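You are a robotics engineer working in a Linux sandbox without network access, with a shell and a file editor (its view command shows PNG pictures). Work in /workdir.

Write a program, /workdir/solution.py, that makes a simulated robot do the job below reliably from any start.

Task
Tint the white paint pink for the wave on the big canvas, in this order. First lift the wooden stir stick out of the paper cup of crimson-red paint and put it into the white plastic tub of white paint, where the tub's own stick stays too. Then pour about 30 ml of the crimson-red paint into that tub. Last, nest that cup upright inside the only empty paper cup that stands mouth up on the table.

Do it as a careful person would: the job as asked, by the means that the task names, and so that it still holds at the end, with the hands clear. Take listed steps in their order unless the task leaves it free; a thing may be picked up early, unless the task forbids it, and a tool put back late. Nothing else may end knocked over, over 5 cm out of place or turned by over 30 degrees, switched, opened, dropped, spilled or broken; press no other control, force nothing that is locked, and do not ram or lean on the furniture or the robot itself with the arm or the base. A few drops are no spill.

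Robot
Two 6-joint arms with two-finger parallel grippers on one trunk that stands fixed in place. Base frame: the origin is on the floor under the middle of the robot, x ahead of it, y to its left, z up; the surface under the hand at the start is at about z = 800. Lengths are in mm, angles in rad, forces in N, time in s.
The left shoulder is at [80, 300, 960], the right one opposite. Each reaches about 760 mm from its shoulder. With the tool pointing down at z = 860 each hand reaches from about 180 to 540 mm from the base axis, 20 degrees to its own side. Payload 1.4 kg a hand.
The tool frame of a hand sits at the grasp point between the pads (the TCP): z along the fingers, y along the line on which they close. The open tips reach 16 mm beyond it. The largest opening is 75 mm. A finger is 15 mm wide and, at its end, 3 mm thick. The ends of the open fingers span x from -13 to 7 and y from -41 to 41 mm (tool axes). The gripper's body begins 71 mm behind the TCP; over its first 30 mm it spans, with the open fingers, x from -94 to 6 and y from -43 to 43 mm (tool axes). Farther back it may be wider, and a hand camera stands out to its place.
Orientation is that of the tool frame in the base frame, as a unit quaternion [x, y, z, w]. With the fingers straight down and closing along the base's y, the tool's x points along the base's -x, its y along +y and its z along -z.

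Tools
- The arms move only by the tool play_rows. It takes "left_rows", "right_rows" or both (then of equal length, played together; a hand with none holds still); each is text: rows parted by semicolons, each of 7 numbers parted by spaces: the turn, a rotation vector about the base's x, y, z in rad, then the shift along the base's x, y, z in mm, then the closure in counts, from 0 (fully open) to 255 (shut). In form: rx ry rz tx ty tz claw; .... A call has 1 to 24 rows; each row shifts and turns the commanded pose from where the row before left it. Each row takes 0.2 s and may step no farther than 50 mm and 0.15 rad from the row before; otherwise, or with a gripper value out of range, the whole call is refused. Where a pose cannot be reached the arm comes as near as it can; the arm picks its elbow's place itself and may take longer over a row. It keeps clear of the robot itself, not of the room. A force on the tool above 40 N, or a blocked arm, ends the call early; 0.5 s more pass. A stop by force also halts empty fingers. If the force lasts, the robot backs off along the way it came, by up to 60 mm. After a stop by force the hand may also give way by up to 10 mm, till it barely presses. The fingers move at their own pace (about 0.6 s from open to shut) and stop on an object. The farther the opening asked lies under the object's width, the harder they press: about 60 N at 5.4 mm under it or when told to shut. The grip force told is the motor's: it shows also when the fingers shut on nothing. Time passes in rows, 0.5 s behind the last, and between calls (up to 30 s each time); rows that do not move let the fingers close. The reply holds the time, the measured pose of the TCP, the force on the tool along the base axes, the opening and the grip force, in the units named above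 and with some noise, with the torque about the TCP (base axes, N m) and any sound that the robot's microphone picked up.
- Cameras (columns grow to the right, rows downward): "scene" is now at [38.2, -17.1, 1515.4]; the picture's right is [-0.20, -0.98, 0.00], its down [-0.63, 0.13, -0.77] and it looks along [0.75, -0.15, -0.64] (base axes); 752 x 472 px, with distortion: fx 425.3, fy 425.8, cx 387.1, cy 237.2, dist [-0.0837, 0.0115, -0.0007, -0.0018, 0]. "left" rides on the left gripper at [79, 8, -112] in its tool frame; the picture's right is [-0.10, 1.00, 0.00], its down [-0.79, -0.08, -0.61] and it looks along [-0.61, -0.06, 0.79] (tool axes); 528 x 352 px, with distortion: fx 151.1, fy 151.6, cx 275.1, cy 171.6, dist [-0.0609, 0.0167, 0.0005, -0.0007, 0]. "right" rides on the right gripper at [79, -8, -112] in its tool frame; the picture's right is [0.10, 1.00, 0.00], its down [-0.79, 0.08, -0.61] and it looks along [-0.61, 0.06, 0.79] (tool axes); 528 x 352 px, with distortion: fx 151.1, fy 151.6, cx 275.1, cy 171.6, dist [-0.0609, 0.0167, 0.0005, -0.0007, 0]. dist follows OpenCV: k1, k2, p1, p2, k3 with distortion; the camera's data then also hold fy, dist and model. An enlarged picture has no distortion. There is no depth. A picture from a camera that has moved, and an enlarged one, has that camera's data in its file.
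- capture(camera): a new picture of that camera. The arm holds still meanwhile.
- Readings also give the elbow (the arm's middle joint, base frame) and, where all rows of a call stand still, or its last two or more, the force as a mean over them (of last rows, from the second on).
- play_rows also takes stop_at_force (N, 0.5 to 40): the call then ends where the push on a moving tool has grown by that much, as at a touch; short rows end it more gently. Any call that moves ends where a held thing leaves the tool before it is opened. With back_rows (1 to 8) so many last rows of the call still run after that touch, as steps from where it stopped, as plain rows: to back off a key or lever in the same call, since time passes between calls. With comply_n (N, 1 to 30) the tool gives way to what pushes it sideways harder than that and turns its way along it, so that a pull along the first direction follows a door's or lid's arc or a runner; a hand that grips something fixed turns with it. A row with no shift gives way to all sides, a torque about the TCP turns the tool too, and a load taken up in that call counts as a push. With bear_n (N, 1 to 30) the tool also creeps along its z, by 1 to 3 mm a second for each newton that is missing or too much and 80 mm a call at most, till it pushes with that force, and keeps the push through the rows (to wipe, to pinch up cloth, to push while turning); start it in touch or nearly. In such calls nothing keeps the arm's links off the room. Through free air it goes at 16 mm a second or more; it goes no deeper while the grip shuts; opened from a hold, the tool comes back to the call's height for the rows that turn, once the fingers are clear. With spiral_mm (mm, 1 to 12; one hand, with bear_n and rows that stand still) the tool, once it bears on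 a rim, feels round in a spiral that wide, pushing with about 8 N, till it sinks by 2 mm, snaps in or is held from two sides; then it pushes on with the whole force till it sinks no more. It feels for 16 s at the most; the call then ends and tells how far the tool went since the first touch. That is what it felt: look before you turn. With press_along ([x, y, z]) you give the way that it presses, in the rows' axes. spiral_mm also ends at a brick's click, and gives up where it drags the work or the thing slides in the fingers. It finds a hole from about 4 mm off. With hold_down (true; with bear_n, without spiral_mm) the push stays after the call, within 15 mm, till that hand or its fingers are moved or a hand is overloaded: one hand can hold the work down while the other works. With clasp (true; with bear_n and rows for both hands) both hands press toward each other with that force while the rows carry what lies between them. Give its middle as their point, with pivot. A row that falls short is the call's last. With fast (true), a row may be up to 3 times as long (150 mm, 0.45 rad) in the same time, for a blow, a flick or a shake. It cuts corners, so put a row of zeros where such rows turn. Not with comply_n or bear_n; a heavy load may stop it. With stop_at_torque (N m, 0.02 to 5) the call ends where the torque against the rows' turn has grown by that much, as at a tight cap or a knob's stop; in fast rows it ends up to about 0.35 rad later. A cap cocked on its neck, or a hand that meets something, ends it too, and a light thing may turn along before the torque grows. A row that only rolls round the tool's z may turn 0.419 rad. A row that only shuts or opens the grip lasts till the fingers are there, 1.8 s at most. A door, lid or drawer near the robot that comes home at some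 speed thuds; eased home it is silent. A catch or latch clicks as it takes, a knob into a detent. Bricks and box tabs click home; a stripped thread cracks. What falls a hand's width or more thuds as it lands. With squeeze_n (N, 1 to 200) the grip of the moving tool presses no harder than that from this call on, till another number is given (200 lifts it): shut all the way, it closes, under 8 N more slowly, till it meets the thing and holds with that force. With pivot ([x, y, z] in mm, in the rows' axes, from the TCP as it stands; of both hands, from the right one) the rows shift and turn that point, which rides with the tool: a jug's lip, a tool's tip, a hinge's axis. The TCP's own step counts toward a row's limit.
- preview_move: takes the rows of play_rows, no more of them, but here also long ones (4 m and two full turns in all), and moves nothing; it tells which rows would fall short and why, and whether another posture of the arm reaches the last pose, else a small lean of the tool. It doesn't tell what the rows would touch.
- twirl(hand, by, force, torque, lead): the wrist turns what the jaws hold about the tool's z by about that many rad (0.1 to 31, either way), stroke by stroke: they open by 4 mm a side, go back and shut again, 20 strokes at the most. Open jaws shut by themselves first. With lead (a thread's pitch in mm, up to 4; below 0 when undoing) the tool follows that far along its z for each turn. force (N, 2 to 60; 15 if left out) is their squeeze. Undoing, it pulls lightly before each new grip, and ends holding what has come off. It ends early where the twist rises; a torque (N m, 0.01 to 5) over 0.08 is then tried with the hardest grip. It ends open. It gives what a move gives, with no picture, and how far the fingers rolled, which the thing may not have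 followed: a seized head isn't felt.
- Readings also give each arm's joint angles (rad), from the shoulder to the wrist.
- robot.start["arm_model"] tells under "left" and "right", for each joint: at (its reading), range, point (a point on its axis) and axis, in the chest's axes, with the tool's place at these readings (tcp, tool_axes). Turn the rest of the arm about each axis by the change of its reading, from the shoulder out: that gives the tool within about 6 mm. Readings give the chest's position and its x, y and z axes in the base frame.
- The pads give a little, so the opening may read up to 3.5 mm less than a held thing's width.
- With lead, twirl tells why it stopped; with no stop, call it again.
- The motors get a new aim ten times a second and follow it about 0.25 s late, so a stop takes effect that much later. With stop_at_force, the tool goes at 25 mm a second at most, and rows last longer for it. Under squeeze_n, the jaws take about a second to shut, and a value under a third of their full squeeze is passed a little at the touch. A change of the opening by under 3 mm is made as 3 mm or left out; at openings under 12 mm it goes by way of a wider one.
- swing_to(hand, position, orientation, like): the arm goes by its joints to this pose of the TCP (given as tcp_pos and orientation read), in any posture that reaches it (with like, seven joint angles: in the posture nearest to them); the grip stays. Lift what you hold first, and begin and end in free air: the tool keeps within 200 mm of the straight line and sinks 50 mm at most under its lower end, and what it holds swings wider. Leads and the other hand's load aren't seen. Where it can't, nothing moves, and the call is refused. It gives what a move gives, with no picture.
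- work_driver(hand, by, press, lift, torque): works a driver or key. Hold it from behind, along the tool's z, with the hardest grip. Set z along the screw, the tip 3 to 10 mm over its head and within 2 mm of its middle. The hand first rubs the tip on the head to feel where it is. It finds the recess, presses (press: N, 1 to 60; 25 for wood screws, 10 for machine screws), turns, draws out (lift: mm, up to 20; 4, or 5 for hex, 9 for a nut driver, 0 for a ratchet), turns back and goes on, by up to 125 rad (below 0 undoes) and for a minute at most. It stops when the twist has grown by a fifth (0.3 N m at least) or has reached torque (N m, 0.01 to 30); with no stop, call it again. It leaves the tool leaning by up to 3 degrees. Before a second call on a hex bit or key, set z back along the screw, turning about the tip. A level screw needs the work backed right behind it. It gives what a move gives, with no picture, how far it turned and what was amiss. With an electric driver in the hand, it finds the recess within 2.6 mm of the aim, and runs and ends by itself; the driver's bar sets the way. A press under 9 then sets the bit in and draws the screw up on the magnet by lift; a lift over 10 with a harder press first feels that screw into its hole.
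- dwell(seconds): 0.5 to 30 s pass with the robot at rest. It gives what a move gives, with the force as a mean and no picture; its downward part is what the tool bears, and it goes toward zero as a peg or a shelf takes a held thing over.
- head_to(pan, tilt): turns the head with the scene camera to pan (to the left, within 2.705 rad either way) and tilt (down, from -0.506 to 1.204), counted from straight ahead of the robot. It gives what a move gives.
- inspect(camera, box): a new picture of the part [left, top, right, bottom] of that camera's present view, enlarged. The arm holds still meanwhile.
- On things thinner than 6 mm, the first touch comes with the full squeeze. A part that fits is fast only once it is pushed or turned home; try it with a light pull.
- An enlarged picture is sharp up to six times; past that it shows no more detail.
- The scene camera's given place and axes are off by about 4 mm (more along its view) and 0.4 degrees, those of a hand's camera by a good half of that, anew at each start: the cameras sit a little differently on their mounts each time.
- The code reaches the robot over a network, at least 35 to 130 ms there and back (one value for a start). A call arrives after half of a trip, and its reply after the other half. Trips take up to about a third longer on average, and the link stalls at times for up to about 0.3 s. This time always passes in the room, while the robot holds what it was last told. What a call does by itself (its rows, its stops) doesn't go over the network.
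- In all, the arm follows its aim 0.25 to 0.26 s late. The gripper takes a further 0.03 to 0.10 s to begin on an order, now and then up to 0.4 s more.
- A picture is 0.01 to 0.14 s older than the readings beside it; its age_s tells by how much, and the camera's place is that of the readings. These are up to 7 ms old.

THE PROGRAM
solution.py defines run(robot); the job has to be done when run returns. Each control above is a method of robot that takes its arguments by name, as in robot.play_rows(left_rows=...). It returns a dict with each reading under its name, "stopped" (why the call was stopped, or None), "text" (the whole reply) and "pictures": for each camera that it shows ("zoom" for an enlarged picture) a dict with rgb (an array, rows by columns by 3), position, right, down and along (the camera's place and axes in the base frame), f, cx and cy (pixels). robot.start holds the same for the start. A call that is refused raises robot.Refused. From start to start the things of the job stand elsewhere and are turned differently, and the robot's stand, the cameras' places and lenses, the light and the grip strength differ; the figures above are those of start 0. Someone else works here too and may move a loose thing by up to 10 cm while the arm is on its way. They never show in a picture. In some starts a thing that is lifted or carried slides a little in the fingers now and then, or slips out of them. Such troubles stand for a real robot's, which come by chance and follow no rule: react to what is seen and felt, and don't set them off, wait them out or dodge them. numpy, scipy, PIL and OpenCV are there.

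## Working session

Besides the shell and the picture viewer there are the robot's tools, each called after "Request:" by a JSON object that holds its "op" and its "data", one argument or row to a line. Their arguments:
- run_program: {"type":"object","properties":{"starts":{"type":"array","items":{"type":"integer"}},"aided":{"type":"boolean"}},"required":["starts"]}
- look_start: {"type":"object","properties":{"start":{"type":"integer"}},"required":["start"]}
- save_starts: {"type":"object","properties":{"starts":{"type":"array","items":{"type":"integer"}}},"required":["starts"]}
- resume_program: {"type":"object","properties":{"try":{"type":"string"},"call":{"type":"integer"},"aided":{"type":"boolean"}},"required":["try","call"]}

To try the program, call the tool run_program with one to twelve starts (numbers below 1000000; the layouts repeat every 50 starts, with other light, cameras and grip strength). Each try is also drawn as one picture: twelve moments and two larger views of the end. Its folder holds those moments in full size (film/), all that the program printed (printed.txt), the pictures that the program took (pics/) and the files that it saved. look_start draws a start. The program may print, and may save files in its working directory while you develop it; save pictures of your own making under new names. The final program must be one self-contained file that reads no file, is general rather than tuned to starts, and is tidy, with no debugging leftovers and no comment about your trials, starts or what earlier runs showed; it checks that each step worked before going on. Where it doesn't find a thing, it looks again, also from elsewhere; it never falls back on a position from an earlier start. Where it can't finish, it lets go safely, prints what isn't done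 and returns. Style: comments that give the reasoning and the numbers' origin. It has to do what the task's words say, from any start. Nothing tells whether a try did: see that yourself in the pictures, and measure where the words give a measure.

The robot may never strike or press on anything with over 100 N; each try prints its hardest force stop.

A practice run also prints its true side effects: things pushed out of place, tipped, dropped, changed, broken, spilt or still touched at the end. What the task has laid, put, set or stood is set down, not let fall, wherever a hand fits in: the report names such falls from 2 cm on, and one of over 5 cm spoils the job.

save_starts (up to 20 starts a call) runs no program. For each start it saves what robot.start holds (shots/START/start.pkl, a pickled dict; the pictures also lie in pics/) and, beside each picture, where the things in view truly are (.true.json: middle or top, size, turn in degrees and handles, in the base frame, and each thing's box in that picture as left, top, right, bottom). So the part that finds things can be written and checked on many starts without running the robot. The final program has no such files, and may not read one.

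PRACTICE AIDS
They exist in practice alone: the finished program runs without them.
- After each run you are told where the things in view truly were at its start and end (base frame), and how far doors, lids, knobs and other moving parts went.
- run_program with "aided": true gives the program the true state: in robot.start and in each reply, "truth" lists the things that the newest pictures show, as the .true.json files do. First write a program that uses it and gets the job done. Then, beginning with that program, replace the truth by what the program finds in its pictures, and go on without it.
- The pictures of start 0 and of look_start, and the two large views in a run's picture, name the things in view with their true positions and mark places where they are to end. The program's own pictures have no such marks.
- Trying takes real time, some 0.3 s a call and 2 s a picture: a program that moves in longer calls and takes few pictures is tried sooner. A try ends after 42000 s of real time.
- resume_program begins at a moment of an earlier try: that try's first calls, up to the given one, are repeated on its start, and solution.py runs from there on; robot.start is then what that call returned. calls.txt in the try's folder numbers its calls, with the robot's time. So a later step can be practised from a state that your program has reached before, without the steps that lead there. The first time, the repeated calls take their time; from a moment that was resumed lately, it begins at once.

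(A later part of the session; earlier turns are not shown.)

```bash
cd /workdir; wc -l dev/*.py; cat dev/c_space.py; cat dev/e_plan.py
```

```text
   195 dev/a_geom.py
    37 dev/arm0.py
   455 dev/b_vision.py
   142 dev/c_space.py
   262 dev/d_arm.py
    19 dev/dbg.py
    36 dev/e1.py
   185 dev/e_plan.py
   390 dev/f_job.py
    48 dev/kin.py
    60 dev/p1.py
    44 dev/p2.py
    37 dev/p3.py
    28 dev/p4.py
    24 dev/p5.py
     8 dev/z_cal.py
    92 dev/z_dbg.py
    17 dev/z_fake.py
   109 dev/z_tmp.py
  2188 total


# ---------------------------------------------------------------- keeping clear

@lru_cache
def hand_balls(side, opening):
    """The hand as balls (x, y, z, radius) in its tool frame.

    The fingers are three-cornered plates: a straight edge on the camera's side, the other edge
    rising at 37 degrees, 3 mm thick at the tip and 23 mm at the root (side views of the hand).
    """
    balls = []
    for z in np.linspace(14, -68, 9):
        thick, top = 3 + 0.26 * (16 - z), (-3 - 0.75 * (16 - z) if z > -55 else -94)
        for x in np.linspace(5, top + 2, 2 + int((5 - top) / 25)):
            balls += [(x, way * (opening / 2 + y), z, 2) for way in (1, -1) for y in (1.5, thick - 1.5)]
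    balls += [(x, y, z, 10) for x in (-4, -44, -84) for y in (-33, -11, 11, 33) for z in (-81, -91)]
    balls += [(-44, 0, z, 30) for z in (-105, -125, -145)] + [(-44, 0, z, 40) for z in (-170, -205, -240)]
    y = 8 if side == "left" else -8
    balls += [(x, y, -122, 7) for x in range(-10, 80, 10)] + [(87, y, -122, 17)]     # stalk and camera
    return np.array(balls, float)


def to_rod(a, b, points):
    along = np.clip((points - a) @ (b - a) / np.dot(b - a, b - a), 0, 1)
    return np.linalg.norm(points - a - along[..., None] * (b - a), axis=-1) - STICK_W / 2


def to_block(aside, above):
    """Distance to an upright block from how far a point is beside it and over its top."""
    return np.where((aside > 0) & (above > 0), np.hypot(aside, above), np.maximum(aside, above))


def to_pot(points, base, r0, r1, height, hollow):
    h = points[..., 2] - base[2]
    aside = np.linalg.norm(points[..., :2] - base[:2], axis=-1) - (r0 + (r1 - r0) * np.clip(h / height, 0, 1))
    return to_block(np.abs(aside + 4) - 4 if hollow else aside, h - height)


def clearance(obstacles, poses, balls):
    """For each pose, the least gap in mm between the balls carried by it and the obstacles."""
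    p, axes = np.array([q[0] for q in poses]), np.array([q[1] for q in poses])
    points = p[:, None] + balls[:, :3] @ axes.transpose(0, 2, 1)
    return (np.min([distance(points) for distance in obstacles], 0) - balls[:, 3]).min(1)


def named(kind):
    return "the tub" if kind == "tub" else "the %s cup" % kind


class Pot:
    """A cup or the tub where the head camera saw it, with the azimuths toward which its sticks lean."""

    def __init__(self, kind, base):
        self.kind, self.base, self.leans, self.level = kind, base, [], None
        tub = kind == "tub"
        self.height, self.radii = (TUB_H, (47.0, 60.0)) if tub else (CUP_H, (26.0, 37.0))
        self.rest, self.fit = (STICK_IN_TUB, fit_tub) if tub else (STICK_IN_CUP, fit_cup)

    def ball(self):
        """Middle and radius of what a picture of it has to show."""
        return self.base + 0.7 * self.height * UP, self.height

    def share_shown(self, view):
        """How much of its outline that view would show."""
        eye = view["position"]
        outline = tub_outline if self.kind == "tub" else standing_cup_outline(eye, self.base, UP)
        return shows(view, np.concatenate([curve[0] for curve in outline(eye, self.base, UP)])).mean()

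    def wall(self, points):
        return to_pot(points, self.base, *self.radii, self.height, self.kind == "tub")

    def sticks(self):
        return [partial(to_rod, *stick_ends(self.base, lean, self.rest)) for lean in self.leans]


class Room:
    """The table as the head camera sees it now. Its frame is the one in which all is planned."""

    def __init__(self, robot, canvas=None):
        self.robot = robot
        self.view = dict(robot.capture(camera="scene")["pictures"]["scene"])
        self.canvas = canvas or find_canvas(self.view)
        self.pots = []
        for foot in cup_guesses(self.view):
            if to_rectangle(foot, *self.canvas, CANVAS_SIZE) > 0:       # the others bear the canvas
                self.examine(Pot("other", foot))
        tub = Pot("tub", tub_guess(self.view))
        self.examine(tub)
        self.clutter = clutter_map(self.view, tub.base)

    def zoom(self, pot, search=25.0):
        """An enlarged picture of a pot, where its foot is in it, and the share seen of its outline."""
        middle, radius = pot.ball()
        view = enlarge(self.robot, "scene", self.view, middle, radius + search - 25)
        base, _, seen = pot.fit(view, pot.base, search=search, lean=1e-4)
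        return view, base, seen

    def confirm(self, pot):
        """Raises a Trouble if the pot shows elsewhere now.

        A hand may hide it, so not to see it is none; a hand's camera misses one that went farther.
        """
        view, base, seen = self.zoom(pot, 55.0)
        if seen > 0.7 and np.linalg.norm(on_table(view, base) - pot.base) > 8:
            raise Trouble(named(pot.kind) + " was moved")

    def examine(self, pot):
        """Adds a pot. One that is half hidden or stands mouth down stays just a thing to keep off."""
        view, base, seen = self.zoom(pot)
        clear = seen > 0.65 and abs(base[2] - TABLE) < 25
        if clear:
            pot.base, pot.leans = on_table(view, base), stick_leans(view, base, pot.rest)
        if clear and pot.kind == "tub":
            pot.level, pot.wood = tub_level(view, base), wood_area(view, base)
        elif clear and (inner := inner_cup(view, base)) is not None:
            pot.kind, pot.leans = "nested " + content(view, inner), []
            pot.height += NESTED
        elif clear:
            pot.kind, pot.leans = content(view, base), pot.leans[:1]
            pot.level = cup_level(view, base)
        if clear and pot.kind == "other" and not pot.leans:             # a stick would be hardest to see so
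            pot.leans = [bearing(view["position"] - base)]
        if (clear or pot.kind != "tub") and all(np.linalg.norm(pot.base - other.base) > 45 for other in self.pots):
            self.pots.append(pot)

    def find(self, kind):
        return next((pot for pot in self.pots if pot.kind == kind), None)

    def standing(self, but=None):
        """Distance functions of the canvas, the pots and their sticks."""
        things = [lambda p: to_block(to_rectangle(p, *self.canvas, CANVAS_SIZE), p[..., 2] - CANVAS_TOP)]
        return things + [d for pot in self.pots if pot is not but for d in [pot.wall, *pot.sticks()]]

    def from_clutter(self, points):
        cells = np.round((points - MAP[0, 0])[..., :2] / MAP_STEP).astype(int).clip(0, np.array(MAP.shape[:2]) - 1)
        return self.clutter[cells[..., 0], cells[..., 1]]

    def everything(self, but=None):
        """The same, with the table and what lies on it."""
        return self.standing(but) + [lambda p: p[..., 2] - TABLE,
                                     lambda p: to_block(self.from_clutter(p) - 8, p[..., 2] - CLUTTER_TOP)]


# ---------------------------------------------------------------- planning

GRIP_HEIGHT = CUP_H - 15.0      # so high that the cup is nearly home when the tips meet the other rim
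STICK_GRIP = 22.0               # from the stick's top: the fingers then stay above the tub's rim
STICK_OPENING = 40.0
REGRASP = 6.0                   # what it is worth to spare the cup a second grasp


def cheapest(costs, plans):
    return (costs.min(), plans[costs.argmin()]) if np.isfinite(costs).any() else (np.inf, None)


def lead_in(goal):
    """Poses on the way to a grasp: well above it for a first look, then along the fingers."""
    fingers = goal[1][:, 2]
    return [shifted(goal, -back * fingers + up * UP) for back, up in ((65, 95), (48, 38), (40, 0), (18, 0), (0, 0))]


def plan_stick_grasp(arm, room, cup):
    """A grasp of the stick's edges near its top. A stick met askew turns flat as the fingers shut."""
    foot, top = stick_ends(cup.base, cup.leans[0], cup.rest)
    along, edge = unit(top - foot), heading(cup.leans[0] + np.pi / 2)
    goals, extra = [], []
    for askew in rad(np.arange(-180, 180, 15)):
        closing = turn(askew * along) @ edge
        for angle in rad(np.arange(20, 101, 5)):
            fingers = turn(-angle * closing) @ -along
            if abs(np.sin(askew)) < 0.75 and fingers @ heading(bearing(top - arm.kinematics.swivel)) > 0.3:
                axes = np.column_stack([np.cross(closing, fingers), closing, fingers])
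                goals.append((top - STICK_GRIP * along, axes))
                extra.append(6 * np.sin(askew) ** 2 + ((angle - rad(32)) / rad(20)) ** 2)
    things = room.everything(cup) + [cup.wall]
    return cheapest(arm.costs([lead_in(g) for g in goals], things, hand_balls(arm.side, STICK_OPENING)) + extra, goals)


def plan_stick_set(arm, room, pot):
    """Six poses that take the stick from over a pot down to its bottom, leaning a little toward the hand.

    Up there the reach is shortest, so the stick may enter with more slant, for a flatter hand.
    """
    ways, extra, top = [], [], pot.height + 12
    for azimuth, slant, more in product(arm.azimuths(pot.base), rad([12, 20, 26, 32, 38]), rad([0, 14])):
        way = [arm.load.hand((5 + part * top) * UP, azimuth, tilting(azimuth + np.pi, slant + part * more))
               for part in np.linspace(1, 0, 6)]
        for ahead, aside in product((-4, 6, 16, 26), (-22, -11, 0, 11, 22)):
            foot = pot.base + ahead * heading(azimuth) + aside * heading(azimuth + np.pi / 2)
            ways.append([shifted(pose, foot) for pose in way])
            extra.append((aside / 40) ** 2 + (ahead / 60) ** 2 + 2 * abs(rad(20) - slant) + 2 * more
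                         + arm.swing(azimuth, pot.base) ** 2)
    balls = np.vstack([arm.load.balls, hand_balls(arm.side, 30)])
    return cheapest(arm.costs(ways, room.standing(), balls) + extra, ways)


def cup_grasp(base, azimuth, pitch, short):
    """A hand that dips by under 21 degrees grips higher, or its camera would meet the table."""
    height = GRIP_HEIGHT + 145 * max(rad(21) - pitch, 0)
    return base + height * UP - short * heading(azimuth), tool_axes(azimuth, pitch)


def grasp_styles(arms, room):
    """For each arm, pitches and depths of a grasp of the cup, rated also by how it could nest it then.

    The flatter the hand and the nearer the cup to its tips, the farther it reaches; but the tips
    have to pass the cup's middle. Also gives the cost of nesting above which a second grasp is
    the better way.
    """
    styles = [(pitch, short) for pitch in rad([19, 21, 24, 28, 33]) for short in (3, 8)]
    loads = [Load("cup", cup_grasp(0 * UP, 0, *style), 0 * UP, UP) for style in styles]
    onward = np.array([[plan_nest(arm, room, load)[0] for load in loads] for arm in arms])
    most = min(onward.min(), 30) + REGRASP
    return {arm: [(pitch, short, min(cost, most) + ((pitch - rad(26)) / rad(25)) ** 2 + short / 12)
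                  for (pitch, short), cost in zip(styles, costs)] for arm, costs in zip(arms, onward)}, most


def plan_cup_grasp(arm, room, base, styles):
    options = [(cup_grasp(base, azimuth, pitch, short), extra)
               for pitch, short, extra in styles for azimuth in arm.azimuths(base, 3)]
    goals, extra = zip(*options)
    ways = [lead_in(g) + [shifted(g, 20 * UP)] for g in goals]
    return cheapest(arm.costs(ways, room.everything(room.find("red")), hand_balls(arm.side, 75)) + extra, goals)


def nest_pose(load, base, azimuth, slant, height):
    """The hand's pose that has the cup's foot so high in or over the empty cup.

    A slant, foot first, flattens the hand for a longer reach; the part that is inside stays central.
    """
    ahead = max(CUP_H - height, 0) / 2 * np.tan(slant)
    return load.hand(base + height * UP + ahead * heading(azimuth), azimuth, tilting(azimuth + np.pi, slant))


def nest_way(arm, load, base, azimuth):
    """Two poses over the empty cup, one just inside it and one in its seat; and the last slant.

    Each has the least slant that leaves the arm 11 mm of stretch, as it gets unsteady with less.
    If the reach allows, the hand dips by so many degrees that its camera shows the empty cup and,
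    in the end, stays off the table.
    """
    way, slants = [], rad(np.arange(-14, 21))
    for stage, back, dip in ((CUP_H + 32, 25, 16), (CUP_H + 12, 0, 14), (CUP_H - 16, 0, 10), (None, 0, 7)):
        poses = []
        for slant in slants:
            place, axes = nest_pose(load, -CUP_H * UP, azimuth, slant, CUP_H)
            on_rim = CUP_H + 5 - (place + axes @ [6, 0, 16])[2]
            wedged = (CUP_H * np.tan(abs(slant)) + 1.3) / (2 * CUP_FLARE + np.tan(abs(slant)))
            height = stage or max(on_rim, wedged, NESTED)
            poses.append(nest_pose(load, base - back * heading(azimuth), azimuth, slant, height))
        too_flat = (rad(dip) + np.arcsin([axes[2, 2] for _, axes in poses])).clip(0)
        slack = arm.slack(poses)
        best = np.argmin(np.abs(slants) + 2 * too_flat + 0.02 * (11 - slack).clip(0) + 0.04 * (5 - slack).clip(0))
        way.append(poses[best])
    return way, slants[best]


def plan_nest(arm, room, load):
    empty = room.find("empty")
    if not empty:
        return np.inf, None
    azimuths = arm.azimuths(empty.base)[6:-6:2]
    ways, slants = zip(*(nest_way(arm, load, empty.base, azimuth) for azimuth in azimuths))
    costs = arm.costs(ways, room.everything(empty), hand_balls(arm.side, 75))
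    return cheapest(costs + (np.array(slants) / rad(5)) ** 2, azimuths)


def plan_set_down(arm, arms, room, near):
    """A bare spot for the held cup, chosen so that one of the arms can take it on from there."""
    steps = np.arange(-160, 161, 20.0)
    spots = near * [1, 1, 0] + np.stack(np.meshgrid(steps, steps, [TABLE]), -1).reshape(-1, 3)
    gaps = np.min([room.from_clutter(spots) + 12] + [d(spots + 60 * UP) for d in room.standing()], 0)
    (styles, most), options = grasp_styles(arms, room), []
    # If the cup has swung so that the camera would meet the table, it is set on its foot's far edge.
    slant = np.clip(rad(19) + np.arcsin(arm.load.standing[2, 2]), 0, rad(20))
    for spot, gap in zip(spots[gaps > 52], gaps[gaps > 52]):
        goals = [arm.load.hand(spot + CUP_R0 * np.sin(slant) * UP, azimuth, tilting(azimuth, slant))
                 for azimuth in arm.azimuths(spot)]
        ways = [lead_in(g) + [shifted(g, up * UP) for up in (30, 60)] for g in goals]
        cost, goal = cheapest(arm.costs(ways, room.everything(), hand_balls(arm.side, 75)), goals)
        if cost < 4:
            onward = min(plan_cup_grasp(other, room, spot, styles[other])[0] for other in arms)
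            cost += 3 * np.exp((52 - gap) / 12) + np.linalg.norm((spot - near)[:2]) / 300
            options.append((cost + min(onward, most + REGRASP), goal))
    return min(options, key=lambda option: option[0], default=(np.inf, None))


def pour_pose(load, tub, azimuth, toward, margin, tilt):
    """The hand's pose for a tilt, with the cup's lowest point `margin` mm over the tub's rim.

    The lip is a little past the tub's middle, as the last slow drops creep back along the wall.
    """
    turning = tilting(toward, tilt)
    lip, heel = (turning @ (cup_radius(h) * heading(toward) + h * UP) for h in (CUP_H, 0.0))
    place = tub.base + 18 * heading(toward) + (TUB_H + margin + max(lip[2] - heel[2], 0)) * UP
    return load.hand(place - lip, azimuth, turning)


def plan_pour(arm, room, last_tilt):
    """The hand rolls sideways. It dips only a little with that, or the cup would swing in the fingers."""
    tub = room.find("tub")
    plans, extra = [], []
    for azimuth in arm.azimuths(tub.base, 10):
        for aside in rad([-88, -80, -72, 72, 80, 88]):
            for margin in (18, 26, 36, 48):
                plans.append((azimuth, azimuth + aside, margin))
                extra.append(((abs(aside) - rad(80)) / rad(20)) ** 2 + margin / 30 + arm.swing(azimuth, tub.base) ** 2)
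    ways = [[pour_pose(arm.load, tub, *plan, tilt) for tilt in np.linspace(0.4, 1, 5) * last_tilt] for plan in plans]
    balls = np.vstack([arm.load.balls, hand_balls(arm.side, arm.width)])
    return cheapest(arm.costs(ways, room.standing(), balls) + extra, plans)


# ---------------------------------------------------------------- paint

def cup_holds(tilt, lip=CUP_H):
    """The ml in a cup tilted so, under the level that meets its lower side at the height `lip`."""
    heights = np.linspace(CUP_FLOOR, lip, 200)
    r = cup_radius(heights) - 0.4
    dry = np.clip((cup_radius(lip) - 0.4 - (lip - heights) / np.tan(max(tilt, 1e-6))) / r, -1, 1)
    return np.mean(r * r * (np.arccos(dry) - dry * np.sqrt(1 - dry * dry))) * (lip - CUP_FLOOR) / 1000


def tilt_leaving(ml):
    """The tilt at which that much paint just stays in the cup."""
    tilts = rad(np.arange(88, 0, -1.0))
    return np.interp(ml, [cup_holds(tilt) for tilt in tilts], tilts)
```

```bash
cd /workdir; cat dev/d_arm.py; cat tmp/ss.py; cat mk.sh
```

```text
# ---------------------------------------------------------------- moving

SQUEEZE = 7.5       # N; at half of that a tilted cup swings round in the fingers


class Arm:
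    """One arm, moved in poses of the room.

    The motors' readings are some mm and degrees off the truth. `offset` and `twist` hold that
    error as the hand's camera last measured it, and every pose is converted through them.
    """

    def __init__(self, robot, side):
        self.robot, self.side = robot, side
        self.kinematics = Kinematics(robot.start, side)
        self.offset, self.twist = np.zeros(3), np.eye(3)
        self.lead, self.ways = (np.zeros(3), np.zeros(3)), np.zeros(6)
        self.claw, self.opening = 0, 75
        self.take(robot.start)
        self.command = self.aim = self.read
        self.camera = robot.start["pictures"][side]
        self.camera_from = self.read
        self.mount = np.zeros(3)
        self.load = None

    def take(self, reply):
        self.reply = reply
        self.read = (np.array(reply[self.side + "_tcp_pos"], float),
                     Rotation.from_quat(reply[self.side + "_orientation"]).as_matrix())
        self.width = reply[self.side + "_gripper_width"]

    @property
    def pose(self):
        return self.read[0] + self.offset, self.twist @ self.read[1]

    @property
    def most_lead(self):
        """A miss that outlasts such a lead is no sag, but something in the way."""
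        return 20 if self.load else 7

    def as_read(self, pose):
        return pose[0] - self.offset, self.twist.T @ pose[1]

    def slack(self, poses):
        return self.kinematics.slack([self.as_read(p) for p in poses])

    def azimuths(self, point, step=5):
        """The ways in which the fingers may point at a place: the wrist swings 60 degrees each way."""
        return bearing(point - self.kinematics.swivel) + rad(np.arange(-60, 61, step))

    def swing(self, azimuth, point):
        return azimuth - bearing(point - self.kinematics.swivel)

    def raised(self, pose, z):
        """The pose lifted to height z, and drawn toward the shoulder as far as the reach asks."""
        back = heading(bearing(self.kinematics.swivel - pose[0]))
        poses = [shifted(pose, max(z - pose[0][2], 0) * UP + by * back) for by in range(0, 120, 3)]
        slack = self.slack(poses)
        return poses[np.argmax(slack >= min(13, slack.max()))]

    def overhead(self, pose):
        """The pose raised till the hand and what it holds pass over everything on the table."""
        balls = np.vstack([hand_balls(self.side, 75)] + ([self.load.balls] if self.load else []))
        return self.raised(pose, OVERHEAD - (balls[:, :3] @ pose[1][2] - balls[:, 3]).min())

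    def costs(self, ways, obstacles, balls):
        """For ways of equally many poses: how near each comes to the reach's end and to obstacles.

        The cost is 1 for a gap of 8 mm or with no reach to spare, and endless for a gap under
        2 mm or out of reach.
        """
        costs = np.full(len(ways), np.inf)
        slack = self.slack([pose for way in ways for pose in way]).reshape(len(ways), -1).min(1) if ways else costs
        near = np.flatnonzero(slack >= 0)
        if len(near):
            gap = clearance(obstacles, [pose for i in near for pose in ways[i]], balls).reshape(len(near), -1).min(1)
            costs[near] = np.where(gap > 2, np.exp(-slack[near] / 8) + np.exp((8 - gap.clip(0)) / 7), np.inf)
        return costs

    def against_friction(self, pose, before, after):
        """The command for a pose: each joint is led by its dead band, the way it has to go.

        The numbers are 90 % of what a joint lags behind its aim (rad); the shoulder's lag grows with
        the arm's reach. Led by more, a joint would overshoot.
        """
        self.ways = np.where(np.abs(after - before) > 0.001, np.sign(after - before), self.ways)
        reach = np.linalg.norm((pose[0] - self.kinematics.swivel)[:2])
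        bands = np.array([3.3, 0.02 * reach, 8.5, 7.0, 5.0, 4.7]) * 1e-3
        plain, led = self.kinematics.place(after), self.kinematics.place(after + self.ways * bands)
        return (pose[0] + led[0] - plain[0] + self.lead[0], turn(self.lead[1]) @ led[1] @ plain[1].T @ pose[1])

    def play(self, commands, **options):
        """Sends poses as rows; a step that is too long for one row (50 mm, 0.15 rad) is split.

        The arm's reach ends 5 mm short of straight. Told to go farther it may jerk and drop, so
        each pose is drawn in till 6.5 mm are left.
        """
        rows, last = [], self.command
        for (p, axes), stretch in zip(commands, self.kinematics.solve(commands)[1]):
            p = p + 1.05 * max(6.5 - stretch, 0) * heading(bearing(self.kinematics.swivel - p))
            step = np.r_[turn_vector(axes @ last[1].T), p - last[0]]
            parts = 1 + int(max(np.linalg.norm(step[:3]) / 0.148, np.linalg.norm(step[3:]) / 49.5))
            rows += [" ".join("%.5f" % v for v in step / parts) + " %d" % self.claw] * parts
            last = p, axes
        for first in range(0, len(rows), 24):
            self.take(self.robot.play_rows(**{self.side + "_rows": "; ".join(rows[first:first + 24])}, **options))
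            if self.reply["stopped"]:
                self.command = self.aim = self.read
                raise Trouble(str(self.reply["stopped"]))
        # At the end of a joint's range, as after a stop, the robot goes on from where the hand is.
        askew = np.linalg.norm(turn_vector(last[1] @ self.read[1].T))
        short = askew > 0.15 or any("out of reach" in key for key in self.reply)
        self.command, self.aim = self.read if short else last, last

    def go(self, *poses, pace=35.0):
        """Through the poses, easing in and out; pace is the longest row in mm (300 mm to 1 rad).

        Near full stretch the hand strays up or down from its readings, by up to 70 mm, when one
        over the root of the stretch left changes by more than 0.025 a row; there the rows are short.
        """
        knots = [self.read] + [self.as_read(p) for p in poses]
        if self.kinematics.slack(knots[1:]).min() < -15:
            raise Trouble("the %s arm does not reach so far" % self.side)
        path, lengths = knots[:1], []
        for a, b in zip(knots, knots[1:]):
            length = max(np.linalg.norm(b[0] - a[0]), 300 * np.linalg.norm(turn_vector(b[1] @ a[1].T)), 1e-6)
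            parts = int(length / 4) + 1
            path += between(a, b, np.arange(1, parts + 1) / parts)
            lengths += [length / parts / pace] * parts
        lengths = np.maximum(lengths, np.abs(np.diff(self.kinematics.solve(path)[1].clip(4) ** -0.5)) / 0.014)
        ends = np.r_[0, np.cumsum(lengths)]
        calls = int(np.ceil(ends[-1] / 17))
        count = int(np.ceil(ends[-1] / calls * 1.33)) + 1
        speeds = np.minimum(1, 4 * np.minimum(np.arange(count) + 0.5, count - 0.5 - np.arange(count)) / count)
        for call in range(calls):
            way = [self.read]
            for s in (call + np.cumsum(speeds) / speeds.sum()) * ends[-1] / calls:
                i = min(np.searchsorted(ends, s, "right") - 1, len(lengths) - 1)
                way += between(path[i], path[i + 1], [(s - ends[i]) / lengths[i]])
            q = self.kinematics.solve(way)[0]
            self.play([self.against_friction(*step) for step in zip(way[1:], q, q[1:])])

    def make_up(self, goal, height=1.0):
        """Makes up for a miss, mostly the sag under the load, by a lasting lead; gives the miss in mm.

        A miss in height counts by the share `height`. Near full stretch the hand comes to rest up
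        to 10 mm high or low by chance, and to chase that would only make it hop.
        """
        goal, most = self.as_read(goal), self.most_lead
        miss, twist = (goal[0] - self.read[0]) * [1, 1, height], turn_vector(goal[1] @ self.read[1].T)
        self.lead = (self.lead[0] + 0.8 * miss).clip(-most, most), (self.lead[1] + 0.8 * twist).clip(-0.05, 0.05)
        return np.linalg.norm(miss)

    def reach(self, *poses, within=3.0, tries=3, height=1.0, pace=12.0):
        """Goes through the poses, and to the last one again till it is there within so many mm (125 to 1 rad)."""
        for _ in range(tries):
            self.go(*poses, pace=pace)
            poses = poses[-1:]
            off = (poses[0][0] - self.pose[0]) * [1, 1, height], 125 * turn_vector(poses[0][1] @ self.pose[1].T)
            if np.linalg.norm(off, axis=1).max() < within:
                return
            miss = self.make_up(poses[0], height)
        if miss > (7 if tries > 1 and np.abs(self.lead[0]).max() == self.most_lead else 30):
            raise Trouble("the %s arm fell short" % self.side)

    def rest(self, seconds=1.2):
        """After a move the hand sinks through the gears' play for about a second, unseen by the motors."""
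        self.take(self.robot.dwell(seconds=seconds))

    def open(self, opening):
        self.load, self.lead = None, (np.zeros(3), np.zeros(3))
        self.claw, self.opening = int(round(255 * (1 - opening / 75))), opening
        self.play([self.aim])

    def travel(self, goal):
        """Up, then across to over the goal, as moves of their own so that no corner is cut."""
        pace, above, goal = 22.0 if self.load else 40.0, self.overhead(self.pose), self.overhead(goal)
        if np.linalg.norm(above[0] - self.pose[0]) > 4:
            self.go(above, pace=pace)
        self.go(goal, pace=pace)
        # Nothing is in the way up here: a wide miss means that a stop has shifted the robot's own aim.
        if self.make_up(goal) > self.most_lead + 5:
            self.command, self.lead = self.read, (np.zeros(3), np.zeros(3))

    def shut(self):
        """A gentle grip closes slowly, so this waits till the fingers stand."""
        self.claw = 255
        for _ in range(6):
            before = self.width
            self.play([self.aim], squeeze_n=SQUEEZE)
            if abs(self.width - before) < 0.4:
                break

    def grasp(self, kind, foot, axis):
        self.shut()
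        load = Load(kind, self.pose, foot, axis)
        if not load.narrowest < self.width < 71:
            raise Trouble("the fingers missed the " + kind)
        self.load = load

    def placed(self, view, pose, read):
        """A view that this hand's camera gave at the reading `read`, for the hand at a true pose."""
        view, moved = dict(view), pose[1] @ read[1].T
        view["position"] = pose[0] + moved @ (view["position"] - read[0]) + pose[1] @ self.mount
        for key in ("right", "down", "along"):
            view[key] = moved @ view[key]
        return view

    def view_from(self, pose, screens=()):
        """How the camera would see from a pose."""
        return dict(self.placed(self.camera, pose, self.camera_from), screens=screens)

    def look(self, point, radius, screens=()):
        """An enlarged picture of the ball round a point of the room."""
        picture = enlarge(self.robot, self.side, self.view_from(self.pose), point, radius)
        return dict(self.placed(picture, self.pose, self.read), screens=screens)

    def viewpoint(self, pose, pot, screens):
        """Overhead, the pose drawn back till the camera, which looks upward past the fingers, shows the pot well."""
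        pose = self.overhead(pose)
        ways = heading(bearing(np.array([pose[1][:, 2], pot.base - self.kinematics.swivel])))
        poses = [shifted(pose, -back * way) for back in range(0, 150, 10) for way in ways]
        worth = [pot.share_shown(self.view_from(p, screens)) - np.linalg.norm(p[0] - pose[0]) / 1000 for p in poses]
        return poses[np.argmax(worth + np.minimum(self.slack(poses) - 5, 0) / 10)]

    def calibrate(self):
        """The camera sits up to 4 mm off its given place; its view of the open fingers tells how."""
        shift, seen = finger_shift(self.look(self.pose[0] - 10 * self.pose[1][:, 2], 48), self.pose)
        if seen > 0.7:
            self.mount = self.mount - shift

    def correct(self, seen, seen_axis, base):
        """Takes the readings' error from an upright thing that was seen elsewhere than it stands."""
        self.offset = self.offset + misplaced(self.pose[0], seen, seen_axis, base)
        self.twist = turn_onto(seen_axis, UP) @ self.twist


class Load:
    """A stick or cup as it sits in a hand: its foot and its upward axis in the tool frame."""

    def __init__(self, kind, hand, foot, axis):
        self.kind, self.foot, self.axis = kind, hand[1].T @ (foot - hand[0]), hand[1].T @ axis
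        self.standing = turn_onto(self.axis, UP)
        self.narrowest = 5 if kind == "stick" else 45       # fingers that are closer hold nothing
        self.by_rim = -self.foot @ self.axis > CUP_H - 3    # a cup that has slid so far falls when tilted
        if kind == "stick":
            points, size = self.foot + np.linspace(3, 120, 14)[:, None] * self.axis, 5.0
        else:
            heights = np.array([[1.0], [25.0], [50.0], [77.0]])
            points, size = ring(self.foot, self.axis, cup_radius(heights), heights, rad(np.arange(0, 360, 24)),
                                np.array([0, 1e3, 0])).reshape(-1, 3), 1.0
        self.balls = np.c_[points, np.full(len(points), size)]

    def place(self, hand):
        return hand[0] + hand[1] @ self.foot, hand[1] @ self.axis

    def hand(self, foot, azimuth, tilt=np.eye(3)):
        """The hand's pose that has it upright with the fingers toward azimuth, then tilted about its foot."""
        axes = tilt @ turn(UP * (azimuth - bearing(self.standing[:, 2]))) @ self.standing
        return foot - axes @ self.foot, axes
from mock import *
import mock
world(29,np.random.default_rng([29,0])); job=Job(Fake(pickle.load(open('shots/29/start.pkl','rb')))); room=Room(None); job.room=room
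cup=room.find('red'); tub=room.find('tub'); print(cup.base,tub.base)
foot, top = stick_ends(cup.base, cup.leans[0], cup.rest); along, edge = unit(top - foot), heading(cup.leans[0] + np.pi / 2)
for arm in job.arms[:1]:
  for angle in (15,20,25,30,35,40,45):
    for closing in (edge,-edge):
        fingers = turn(-rad(angle) * closing) @ -along
        g=(top - STICK_GRIP * along, np.column_stack([np.cross(closing, fingers), closing, fingers]))
        if -g[1][2,2]>0.8: continue
        arm.load=Load('stick',g,foot,along)
        t=time.time(); c,ways=plan_stick_set(arm,room,tub); t=time.time()-t; goal=ways and ways[-1]
        s='grasp %s cost %.1f t %.2f'%(ap(g),c,t)
        if goal:
            s+=" from "+ap(ways[0]); f,a=arm.load.place(goal)
            s+=' %s foot %s slant %d slack %s gap %s'%(ap(goal),f-tub.base,D(np.arccos(a[2])),arm.slack(ways),clearance(room.standing(),ways,np.vstack([arm.load.balls, hand_balls(arm.side, 30)])))
        print(s)
cd /workdir; cat dev/a_geom.py dev/b_vision.py dev/c_space.py dev/d_arm.py dev/e_plan.py dev/f_job.py $1 > solution.py; python3 -c "import ast;ast.parse(open('solution.py').read())"; wc -l solution.py
```

```bash
cd /workdir; cat dev/f_job.py
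```

```text
# ---------------------------------------------------------------- the job

WANTED_ML = 30.0
POUR_HEAD = rad(6.7)    # the paint is thick: the cup has to lean so much farther than for water
ML_PER_MM = 8.25        # in the tub; its width gives 7.7, and the cup's sinking level 8.8
RUNNING_HIGH = 1.12     # a rise read while the paint runs, over the same rise read at rest


class Job:
    """The three steps. Each can be begun anew after a Trouble, whatever the hands hold by then."""

    def __init__(self, robot):
        self.robot = robot
        self.arms = [Arm(robot, "left"), Arm(robot, "right")]
        self.room, self.head = None, None
        self.fresh = False                          # whether the room is still as last surveyed
        self.leeway = 27.0                          # mm; see sight
        self.tub_wood, self.stick_set = None, False
        self.origin = None                          # where the cup was last taken
        self.paint = self.white = None              # the cup's ml and the tub's level before the pour
        self.poured, self.tipped = 0.0, False

    @property
    def holder(self):
        return next((arm for arm in self.arms if arm.load), None)

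    def park(self, arm):
        """Out to the arm's own side, where it hides nothing from the head camera."""
        way = 1 if arm.side == "left" else -1
        place, azimuth = np.array([320.0, 430 * way, TABLE + 240]), rad(10 * way)
        if np.linalg.norm(arm.read[0] - place) > 60:
            axes = arm.load.hand(place, azimuth)[1] if arm.load else tool_axes(azimuth, rad(45))
            arm.travel((place, axes))

    def survey(self, *kinds):
        """Finds those things, with the head turned other ways if one of them does not show."""
        if self.holder and self.holder.load.kind == "cup":
            kinds = [kind for kind in kinds if kind != "red"]
        for head in (self.head or (0.0, 0.8), (0.3, 0.7), (-0.3, 0.95), (0.0, 0.6)):
            if self.fresh and all(self.room.find(kind) for kind in kinds):
                return
            for arm in self.arms:
                self.park(arm)
            if head != self.head:
                self.robot.head_to(pan=head[0], tilt=head[1])
                self.head = head
            self.room, self.fresh = Room(self.robot, self.room and self.room.canvas), True
        for kind in kinds:
            if not self.room.find(kind):
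                raise Trouble(named(kind) + " was not found")

    def sight(self, arm, pot, within=15, needed=True):
        """Sets the arm's readings right by its own camera's view of a pot, so many mm off at most."""
        middle, radius = pot.ball()
        arm.rest()
        view = arm.look(middle, 0.85 * radius + within, self.room.standing(pot))
        base, axis, seen = pot.fit(view, pot.base, search=within, lean=within / 600)
        if seen < 0.55 or axis @ UP < 0.98:
            if needed:
                raise Trouble(named(pot.kind) + " is not where it was")
            return
        # Readings and head camera are up to 25 mm apart across the table. More is a pot that was
        # moved, unless it is still so after a new survey.
        if np.linalg.norm((arm.offset + misplaced(arm.pose[0], base, axis, pot.base))[:2]) > self.leeway:
            self.leeway += 8
            raise Trouble(named(pot.kind) + " was moved")
        arm.correct(base, axis, pot.base)

    def arrive(self, arm, pose, pot):
        """Goes to a first view of a pot. If someone has moved it, its neighbours are not where planned."""
        arm.travel(arm.viewpoint(pose, pot, self.room.standing(pot)))
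        self.room.confirm(pot)
        self.sight(arm, pot, 45)

    def choose(self, plan):
        """The arm that does best by plan(arm), and its plan."""
        (cost, choice), arm = min(((plan(arm), arm) for arm in self.arms), key=lambda option: option[0][0])
        if cost == np.inf:
            raise Trouble("no arm has a clear way")
        return arm, choice

    def check_load(self, arm):
        """Measures anew how the thing sits in the fingers; it may have slid, or be gone."""
        foot, axis = arm.load.place(arm.pose)
        closing, kind = arm.pose[1][:, 1], arm.load.kind
        if kind == "cup":
            foot, axis, seen = fit_held_cup(arm.look(foot + 40 * axis, 62), foot, axis, closing, arm.width)
        else:
            view, top = arm.look(foot + 70 * axis, 100), foot + STICK_L * axis
            swings = [turn(rad(angle) * closing) @ axis for angle in (0, -10, 10, -20, 20, -30, 30)]
            foot, top, seen = max((fit_stick(view, top - STICK_L * up, top, closing, STICK_L, 8.0, 0.1)
                                   for up in swings), key=lambda fit: fit[2])
            axis = unit(top - foot)
        if seen < 0.4:
            raise Trouble("the %s does not show in the fingers" % kind)
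        arm.load = Load(kind, arm.pose, foot, axis)

    def let_go(self, arm, opening):
        """Opens the fingers and draws them back from whatever stands between them."""
        self.fresh = False
        arm.open(opening)
        if arm.pose[0][2] < OVERHEAD:
            arm.go(shifted(arm.pose, -45 * arm.pose[1][:, 2] + 15 * UP), pace=12)

    def back_off(self):
        """After a Trouble: empty hands draw back, and a cup that is still held comes upright."""
        self.fresh = False
        for arm in self.arms:
            if arm.load:
                arm.shut()
            if not arm.load or arm.width < arm.load.narrowest:
                self.let_go(arm, arm.opening)
            elif arm.load.kind == "cup":
                foot, axis = arm.load.place(arm.pose)
                if axis @ UP < np.cos(rad(25)):
                    arm.go(arm.raised(turned(arm.pose, turn_onto(axis, UP), foot), 0), pace=15)

    def attempt(self, step, tries=5):
        """Runs a step till it works; tells whether it did."""
        for again in range(tries):
            try:
                if again:
                    self.back_off()
                step()
                return True
            except Exception as trouble:            # whatever it is, the hands must not be left full
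                print("Setback:", trouble)
        return False

    def prepare(self):
        for arm in self.arms:
            self.park(arm)
            arm.calibrate()

    def put_down(self):
        """Frees the hands when the job can't be finished."""
        self.back_off()
        self.survey()
        arm = self.holder
        if arm and arm.load.kind == "cup":
            self.check_load(arm)
            self.set_cup_down(arm)
        elif arm:
            self.survey("red")
            self.stand_stick(arm, self.room.find("red"))
        for arm in self.arms:
            self.park(arm)

    # ------------------------------------------------------------ the stick

    def take_stick(self):
        cup = self.room.find("red")
        arm, goal = self.choose(lambda arm: plan_stick_grasp(arm, self.room, cup))
        arm.open(STICK_OPENING)
        self.arrive(arm, lead_in(goal)[0], cup)
        goal = plan_stick_grasp(arm, self.room, cup)[1] or goal
        foot, top = stick_ends(cup.base, cup.leans[0], cup.rest)
        for stages in (slice(0, 2), slice(2, 4), slice(4, 5)):
            arm.reach(*lead_in(goal)[stages], pace=20)
            self.sight(arm, cup)
            foot, top, seen = fit_stick(arm.look(top - 25 * unit(top - foot), 48), foot, top,
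                                        heading(cup.leans[0] + np.pi / 2), 55, 3.0, 0.03)
            if seen < 0.5:
                raise Trouble("the stick does not show")
            goal = top - STICK_GRIP * unit(top - foot), goal[1]
        arm.reach(goal, within=2.5, pace=10)
        arm.grasp("stick", foot, unit(top - foot))
        # Half way between straight up and along itself, the foot comes out through the cup's middle.
        arm.go(shifted(arm.pose, 100 * unit(UP + unit(top - foot))), pace=12)

    def stand_stick(self, arm, pot):
        self.check_load(arm)
        way = plan_stick_set(arm, self.room, pot)[1]
        if not way:
            raise Trouble("no clear way into " + named(pot.kind))
        self.arrive(arm, way[0], pot)
        self.check_load(arm)
        way = plan_stick_set(arm, self.room, pot)[1] or way
        arm.travel(way[0])
        arm.reach(way[0], pace=20)
        arm.reach(*way[1:3])
        self.sight(arm, pot)
        arm.reach(*way[3:], tries=1, pace=10)
        if arm.width < arm.load.narrowest:
            raise Trouble("the stick has left the fingers")
        self.stick_set = True
        self.let_go(arm, 30)

    def move_stick(self):
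        self.survey("red", "tub")
        self.tub_wood = self.tub_wood or self.room.find("tub").wood
        if not self.holder and self.room.find("red").leans:
            self.take_stick()
        if self.holder:
            self.stand_stick(self.holder, self.room.find("tub"))
        self.survey("red", "tub")
        # Two sticks show twice the wood of one, unless one hides the other. That is taken to be so
        # only if the hand has let the stick go on the tub's bottom, from where it can't fall out.
        least = (0.9 if self.stick_set else 1.2) * self.tub_wood
        if self.room.find("red").leans or self.room.find("tub").wood < least:
            raise Trouble("the stick is not in the tub")

    # ------------------------------------------------------------ the cup

    def take_cup(self):
        cup = self.room.find("red")
        styles = grasp_styles(self.arms, self.room)[0]
        arm, goal = self.choose(lambda arm: plan_cup_grasp(arm, self.room, cup.base, styles[arm]))
        arm.open(75)
        self.arrive(arm, lead_in(goal)[0], cup)
        goal = plan_cup_grasp(arm, self.room, cup.base, grasp_styles(self.arms, self.room)[0][arm])[1]
        if not goal:
            raise Trouble("the cup is out of this arm's reach")
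        arm.go(lead_in(goal)[0])
        for pose in lead_in(goal)[1:]:
            arm.reach(pose, within=2.5)
            self.sight(arm, cup)
        arm.grasp("cup", cup.base, UP)
        self.room.pots.remove(cup)
        self.origin = cup.base
        arm.go(shifted(goal, 20 * UP), *lead_in(goal)[1::-1], pace=10)

    def set_cup_down(self, arm):
        goal = plan_set_down(arm, self.arms, self.room, self.origin)[1]
        if not goal:
            raise Trouble("no bare spot for the cup")
        arm.travel(goal)
        arm.reach(shifted(goal, 25 * UP), within=2.5, pace=20)
        # The joints are soft: told to go 4 mm too deep, the hand only rests the cup on the table.
        arm.go(shifted(goal, -4 * UP), pace=5)
        self.let_go(arm, 75)

    def fetch_cup(self, to_pour):
        """Ends with the cup in a hand. It is set down and taken anew if the hold is bad for what is to come."""
        for again in range(6):
            if not self.holder:
                self.survey("red", "tub", "empty")
                self.take_cup()
            arm = self.holder
            self.check_load(arm)
            nests = again > 1 or plan_nest(arm, self.room, arm.load)[0] < grasp_styles(self.arms, self.room)[1]
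            if nests and not (to_pour and arm.load.by_rim):
                return arm
            self.set_cup_down(arm)
        raise Trouble("the cup keeps sliding")

    def tip(self, arm):
        """Tilts the cup over the tub, lets what is still wanted run out and rights the cup.

        Nothing is poured if the cup has slid too far; the answer tells whether it was.
        """
        tub, dry = self.room.find("tub"), tilt_leaving(self.paint - self.poured) - rad(5)
        steepest = tilt_leaving(self.paint - WANTED_ML) + POUR_HEAD + rad(6)
        plan = plan_pour(arm, self.room, steepest)[1]
        if not plan:
            raise Trouble("no clear way to pour")

        def pose(tilt):
            return pour_pose(arm.load, tub, *plan, tilt)

        def poses(begin, end):
            return [pose(tilt) for tilt in np.linspace(begin, end, 9)[1:]]

        arm.travel(pose(0.0))
        self.room.confirm(tub)
        self.check_load(arm)
        if arm.load.by_rim:
            return False
        plan = plan_pour(arm, self.room, steepest)[1] or plan
        # Only the rolled hand's camera shows the tub below it; till then the cup stays higher.
        arm.reach(*(arm.raised(p, p[0][2] + 18) for p in poses(0, dry)), tries=1, pace=20)
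        self.sight(arm, tub, 35)
        arm.reach(pose(dry), pace=10)
        self.sight(arm, tub)
        self.check_load(arm)
        if arm.slack(poses(dry, steepest)).min() < -3:
            raise Trouble("the cup has swung too far to pour so")
        firm = not arm.load.by_rim
        if firm:
            self.tipped = True
            arm.go(*poses(self.meter(arm, tub, pose, dry + rad(7), steepest), dry), pace=25)
            arm.rest(1.5)
        arm.go(*(arm.raised(p, 0) for p in poses(dry, 0)), pace=20)
        return firm

    def meter(self, arm, tub, pose, tilt, steepest):
        """Watches the tub's level rise, about once a second, and gives the tilt at which it is enough.

        The gain that is seen is good to 3 ml, the one reckoned from the tilt to 5. The latter only
        ever ends the pour sooner, since too little can be topped up. The cup is tilted on only
        while the paint runs too slowly, and the less is missing, the slower it should run.
        """
        left, wanted = self.paint - self.poured, WANTED_ML - self.poured
        base, levels, gains = tub.base, [], [0.0, 0.0]
        arm.go(pose(tilt), pace=14)
        for _ in range(45):
            view = arm.look(tub.base + 85 * UP, 78)
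            foot, axis, seen = fit_round(view, tub_outline, base, UP, 30.0, 0.02, (4, 3, 2, 1.5, 1.5))
            base = foot + TUB_H * (axis - UP)
            if seen < 0.4 or np.linalg.norm(base - tub.base) > 15:
                raise Trouble("the tub is not under the cup")
            level = crease(view, foot, axis, levels[-1] if levels else tub.level)
            reckoned = left - cup_holds(tilt - POUR_HEAD)
            if level and (levels or len(gains) < 4):
                levels.append(level)                # no paint runs yet at the first three looks
                gains.append((level - np.median(levels[:3])) * ML_PER_MM / RUNNING_HIGH)
            else:
                gains.append(max(reckoned, gains[-1]))
            missing = wanted - max(gains[-1], (2 * gains[-1] + reckoned) / 3)
            rate = (gains[-1] - gains[-3]) / 2
            if missing < rate / 2:                  # that much runs on while the cup comes back
                break
            if rate < 0.5 + missing / 7 and tilt < steepest:
                tilt += rad(1.2)
                arm.go(pose(tilt))
            else:
                arm.rest(0.5)
        return tilt

    def measure(self, arm):
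        """The tub's gain, seen with the hand over the empty cup, where it goes next, or else parked."""
        tub, azimuth = self.room.find("tub"), plan_nest(arm, self.room, arm.load)[1]
        if azimuth is not None:
            empty = self.room.find("empty")
            first = nest_way(arm, arm.load, empty.base, azimuth)[0][0]
            arm.travel(arm.viewpoint(first, empty, self.room.standing(empty)))
        view, base, seen = self.room.zoom(tub)
        if seen > 0.75:
            tub.level = tub_level(view, base)
        else:
            self.fresh = False
            self.survey("tub", "empty")

    def pour(self):
        """Pours, has the head camera measure the tub's gain anew, and tops it up if need be."""
        self.survey("red", "tub", "empty")
        if not self.tipped and not self.holder:
            self.paint, self.white = cup_holds(0, self.room.find("red").level), self.room.find("tub").level
        for _ in range(7):
            self.poured = max(self.room.find("tub").level - self.white, 0) * ML_PER_MM * self.tipped
            if self.poured > WANTED_ML - 4:
                return
            arm = self.fetch_cup(to_pour=True)
            if self.tip(arm):
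                self.measure(arm)
        raise Trouble("too little paint came out")

    def lower_into(self, arm, empty):
        def azimuth():
            best = plan_nest(arm, self.room, arm.load)[1]
            if best is None:
                raise Trouble("the empty cup is out of this hold's reach")
            return best

        self.arrive(arm, nest_way(arm, arm.load, empty.base, azimuth())[0][0], empty)
        self.check_load(arm)
        # Each sight shifts the reach's end a little, so the way is worked out anew after it.
        way = partial(nest_way, arm, arm.load, empty.base, azimuth())
        for stage in range(3):
            arm.reach(way()[0][stage], height=0.35, pace=10)
            self.sight(arm, empty, 15 if stage else 25, needed=stage > 0)
        arm.reach(way()[0][-1], within=4.5, tries=2, height=0.6, pace=6)
        arm.rest()
        self.let_go(arm, 75)

    def nest(self):
        self.survey()
        if not self.room.find("nested red"):
            self.survey("red", "empty")
            arm = self.fetch_cup(to_pour=False)
            self.lower_into(arm, self.room.find("empty"))
            self.survey("nested red")


def run(robot):
    job = Job(robot)
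    steps = [(job.move_stick, "the stick is not in the tub"), (job.pour, "the paint is not poured"),
             (job.nest, "the cup is not nested")]
    job.attempt(job.prepare)
    while steps and job.attempt(steps[0][0]):
        steps.pop(0)
    if steps:
        job.attempt(job.put_down, 3)
        print("Not done:", "; ".join(what for _, what in steps))
    elif job.poured > 1.4 * WANTED_ML:
        print("Not done as asked: about %.0f ml were poured." % job.poured)
    else:
        print("Done: about %.0f ml poured." % job.poured)
```

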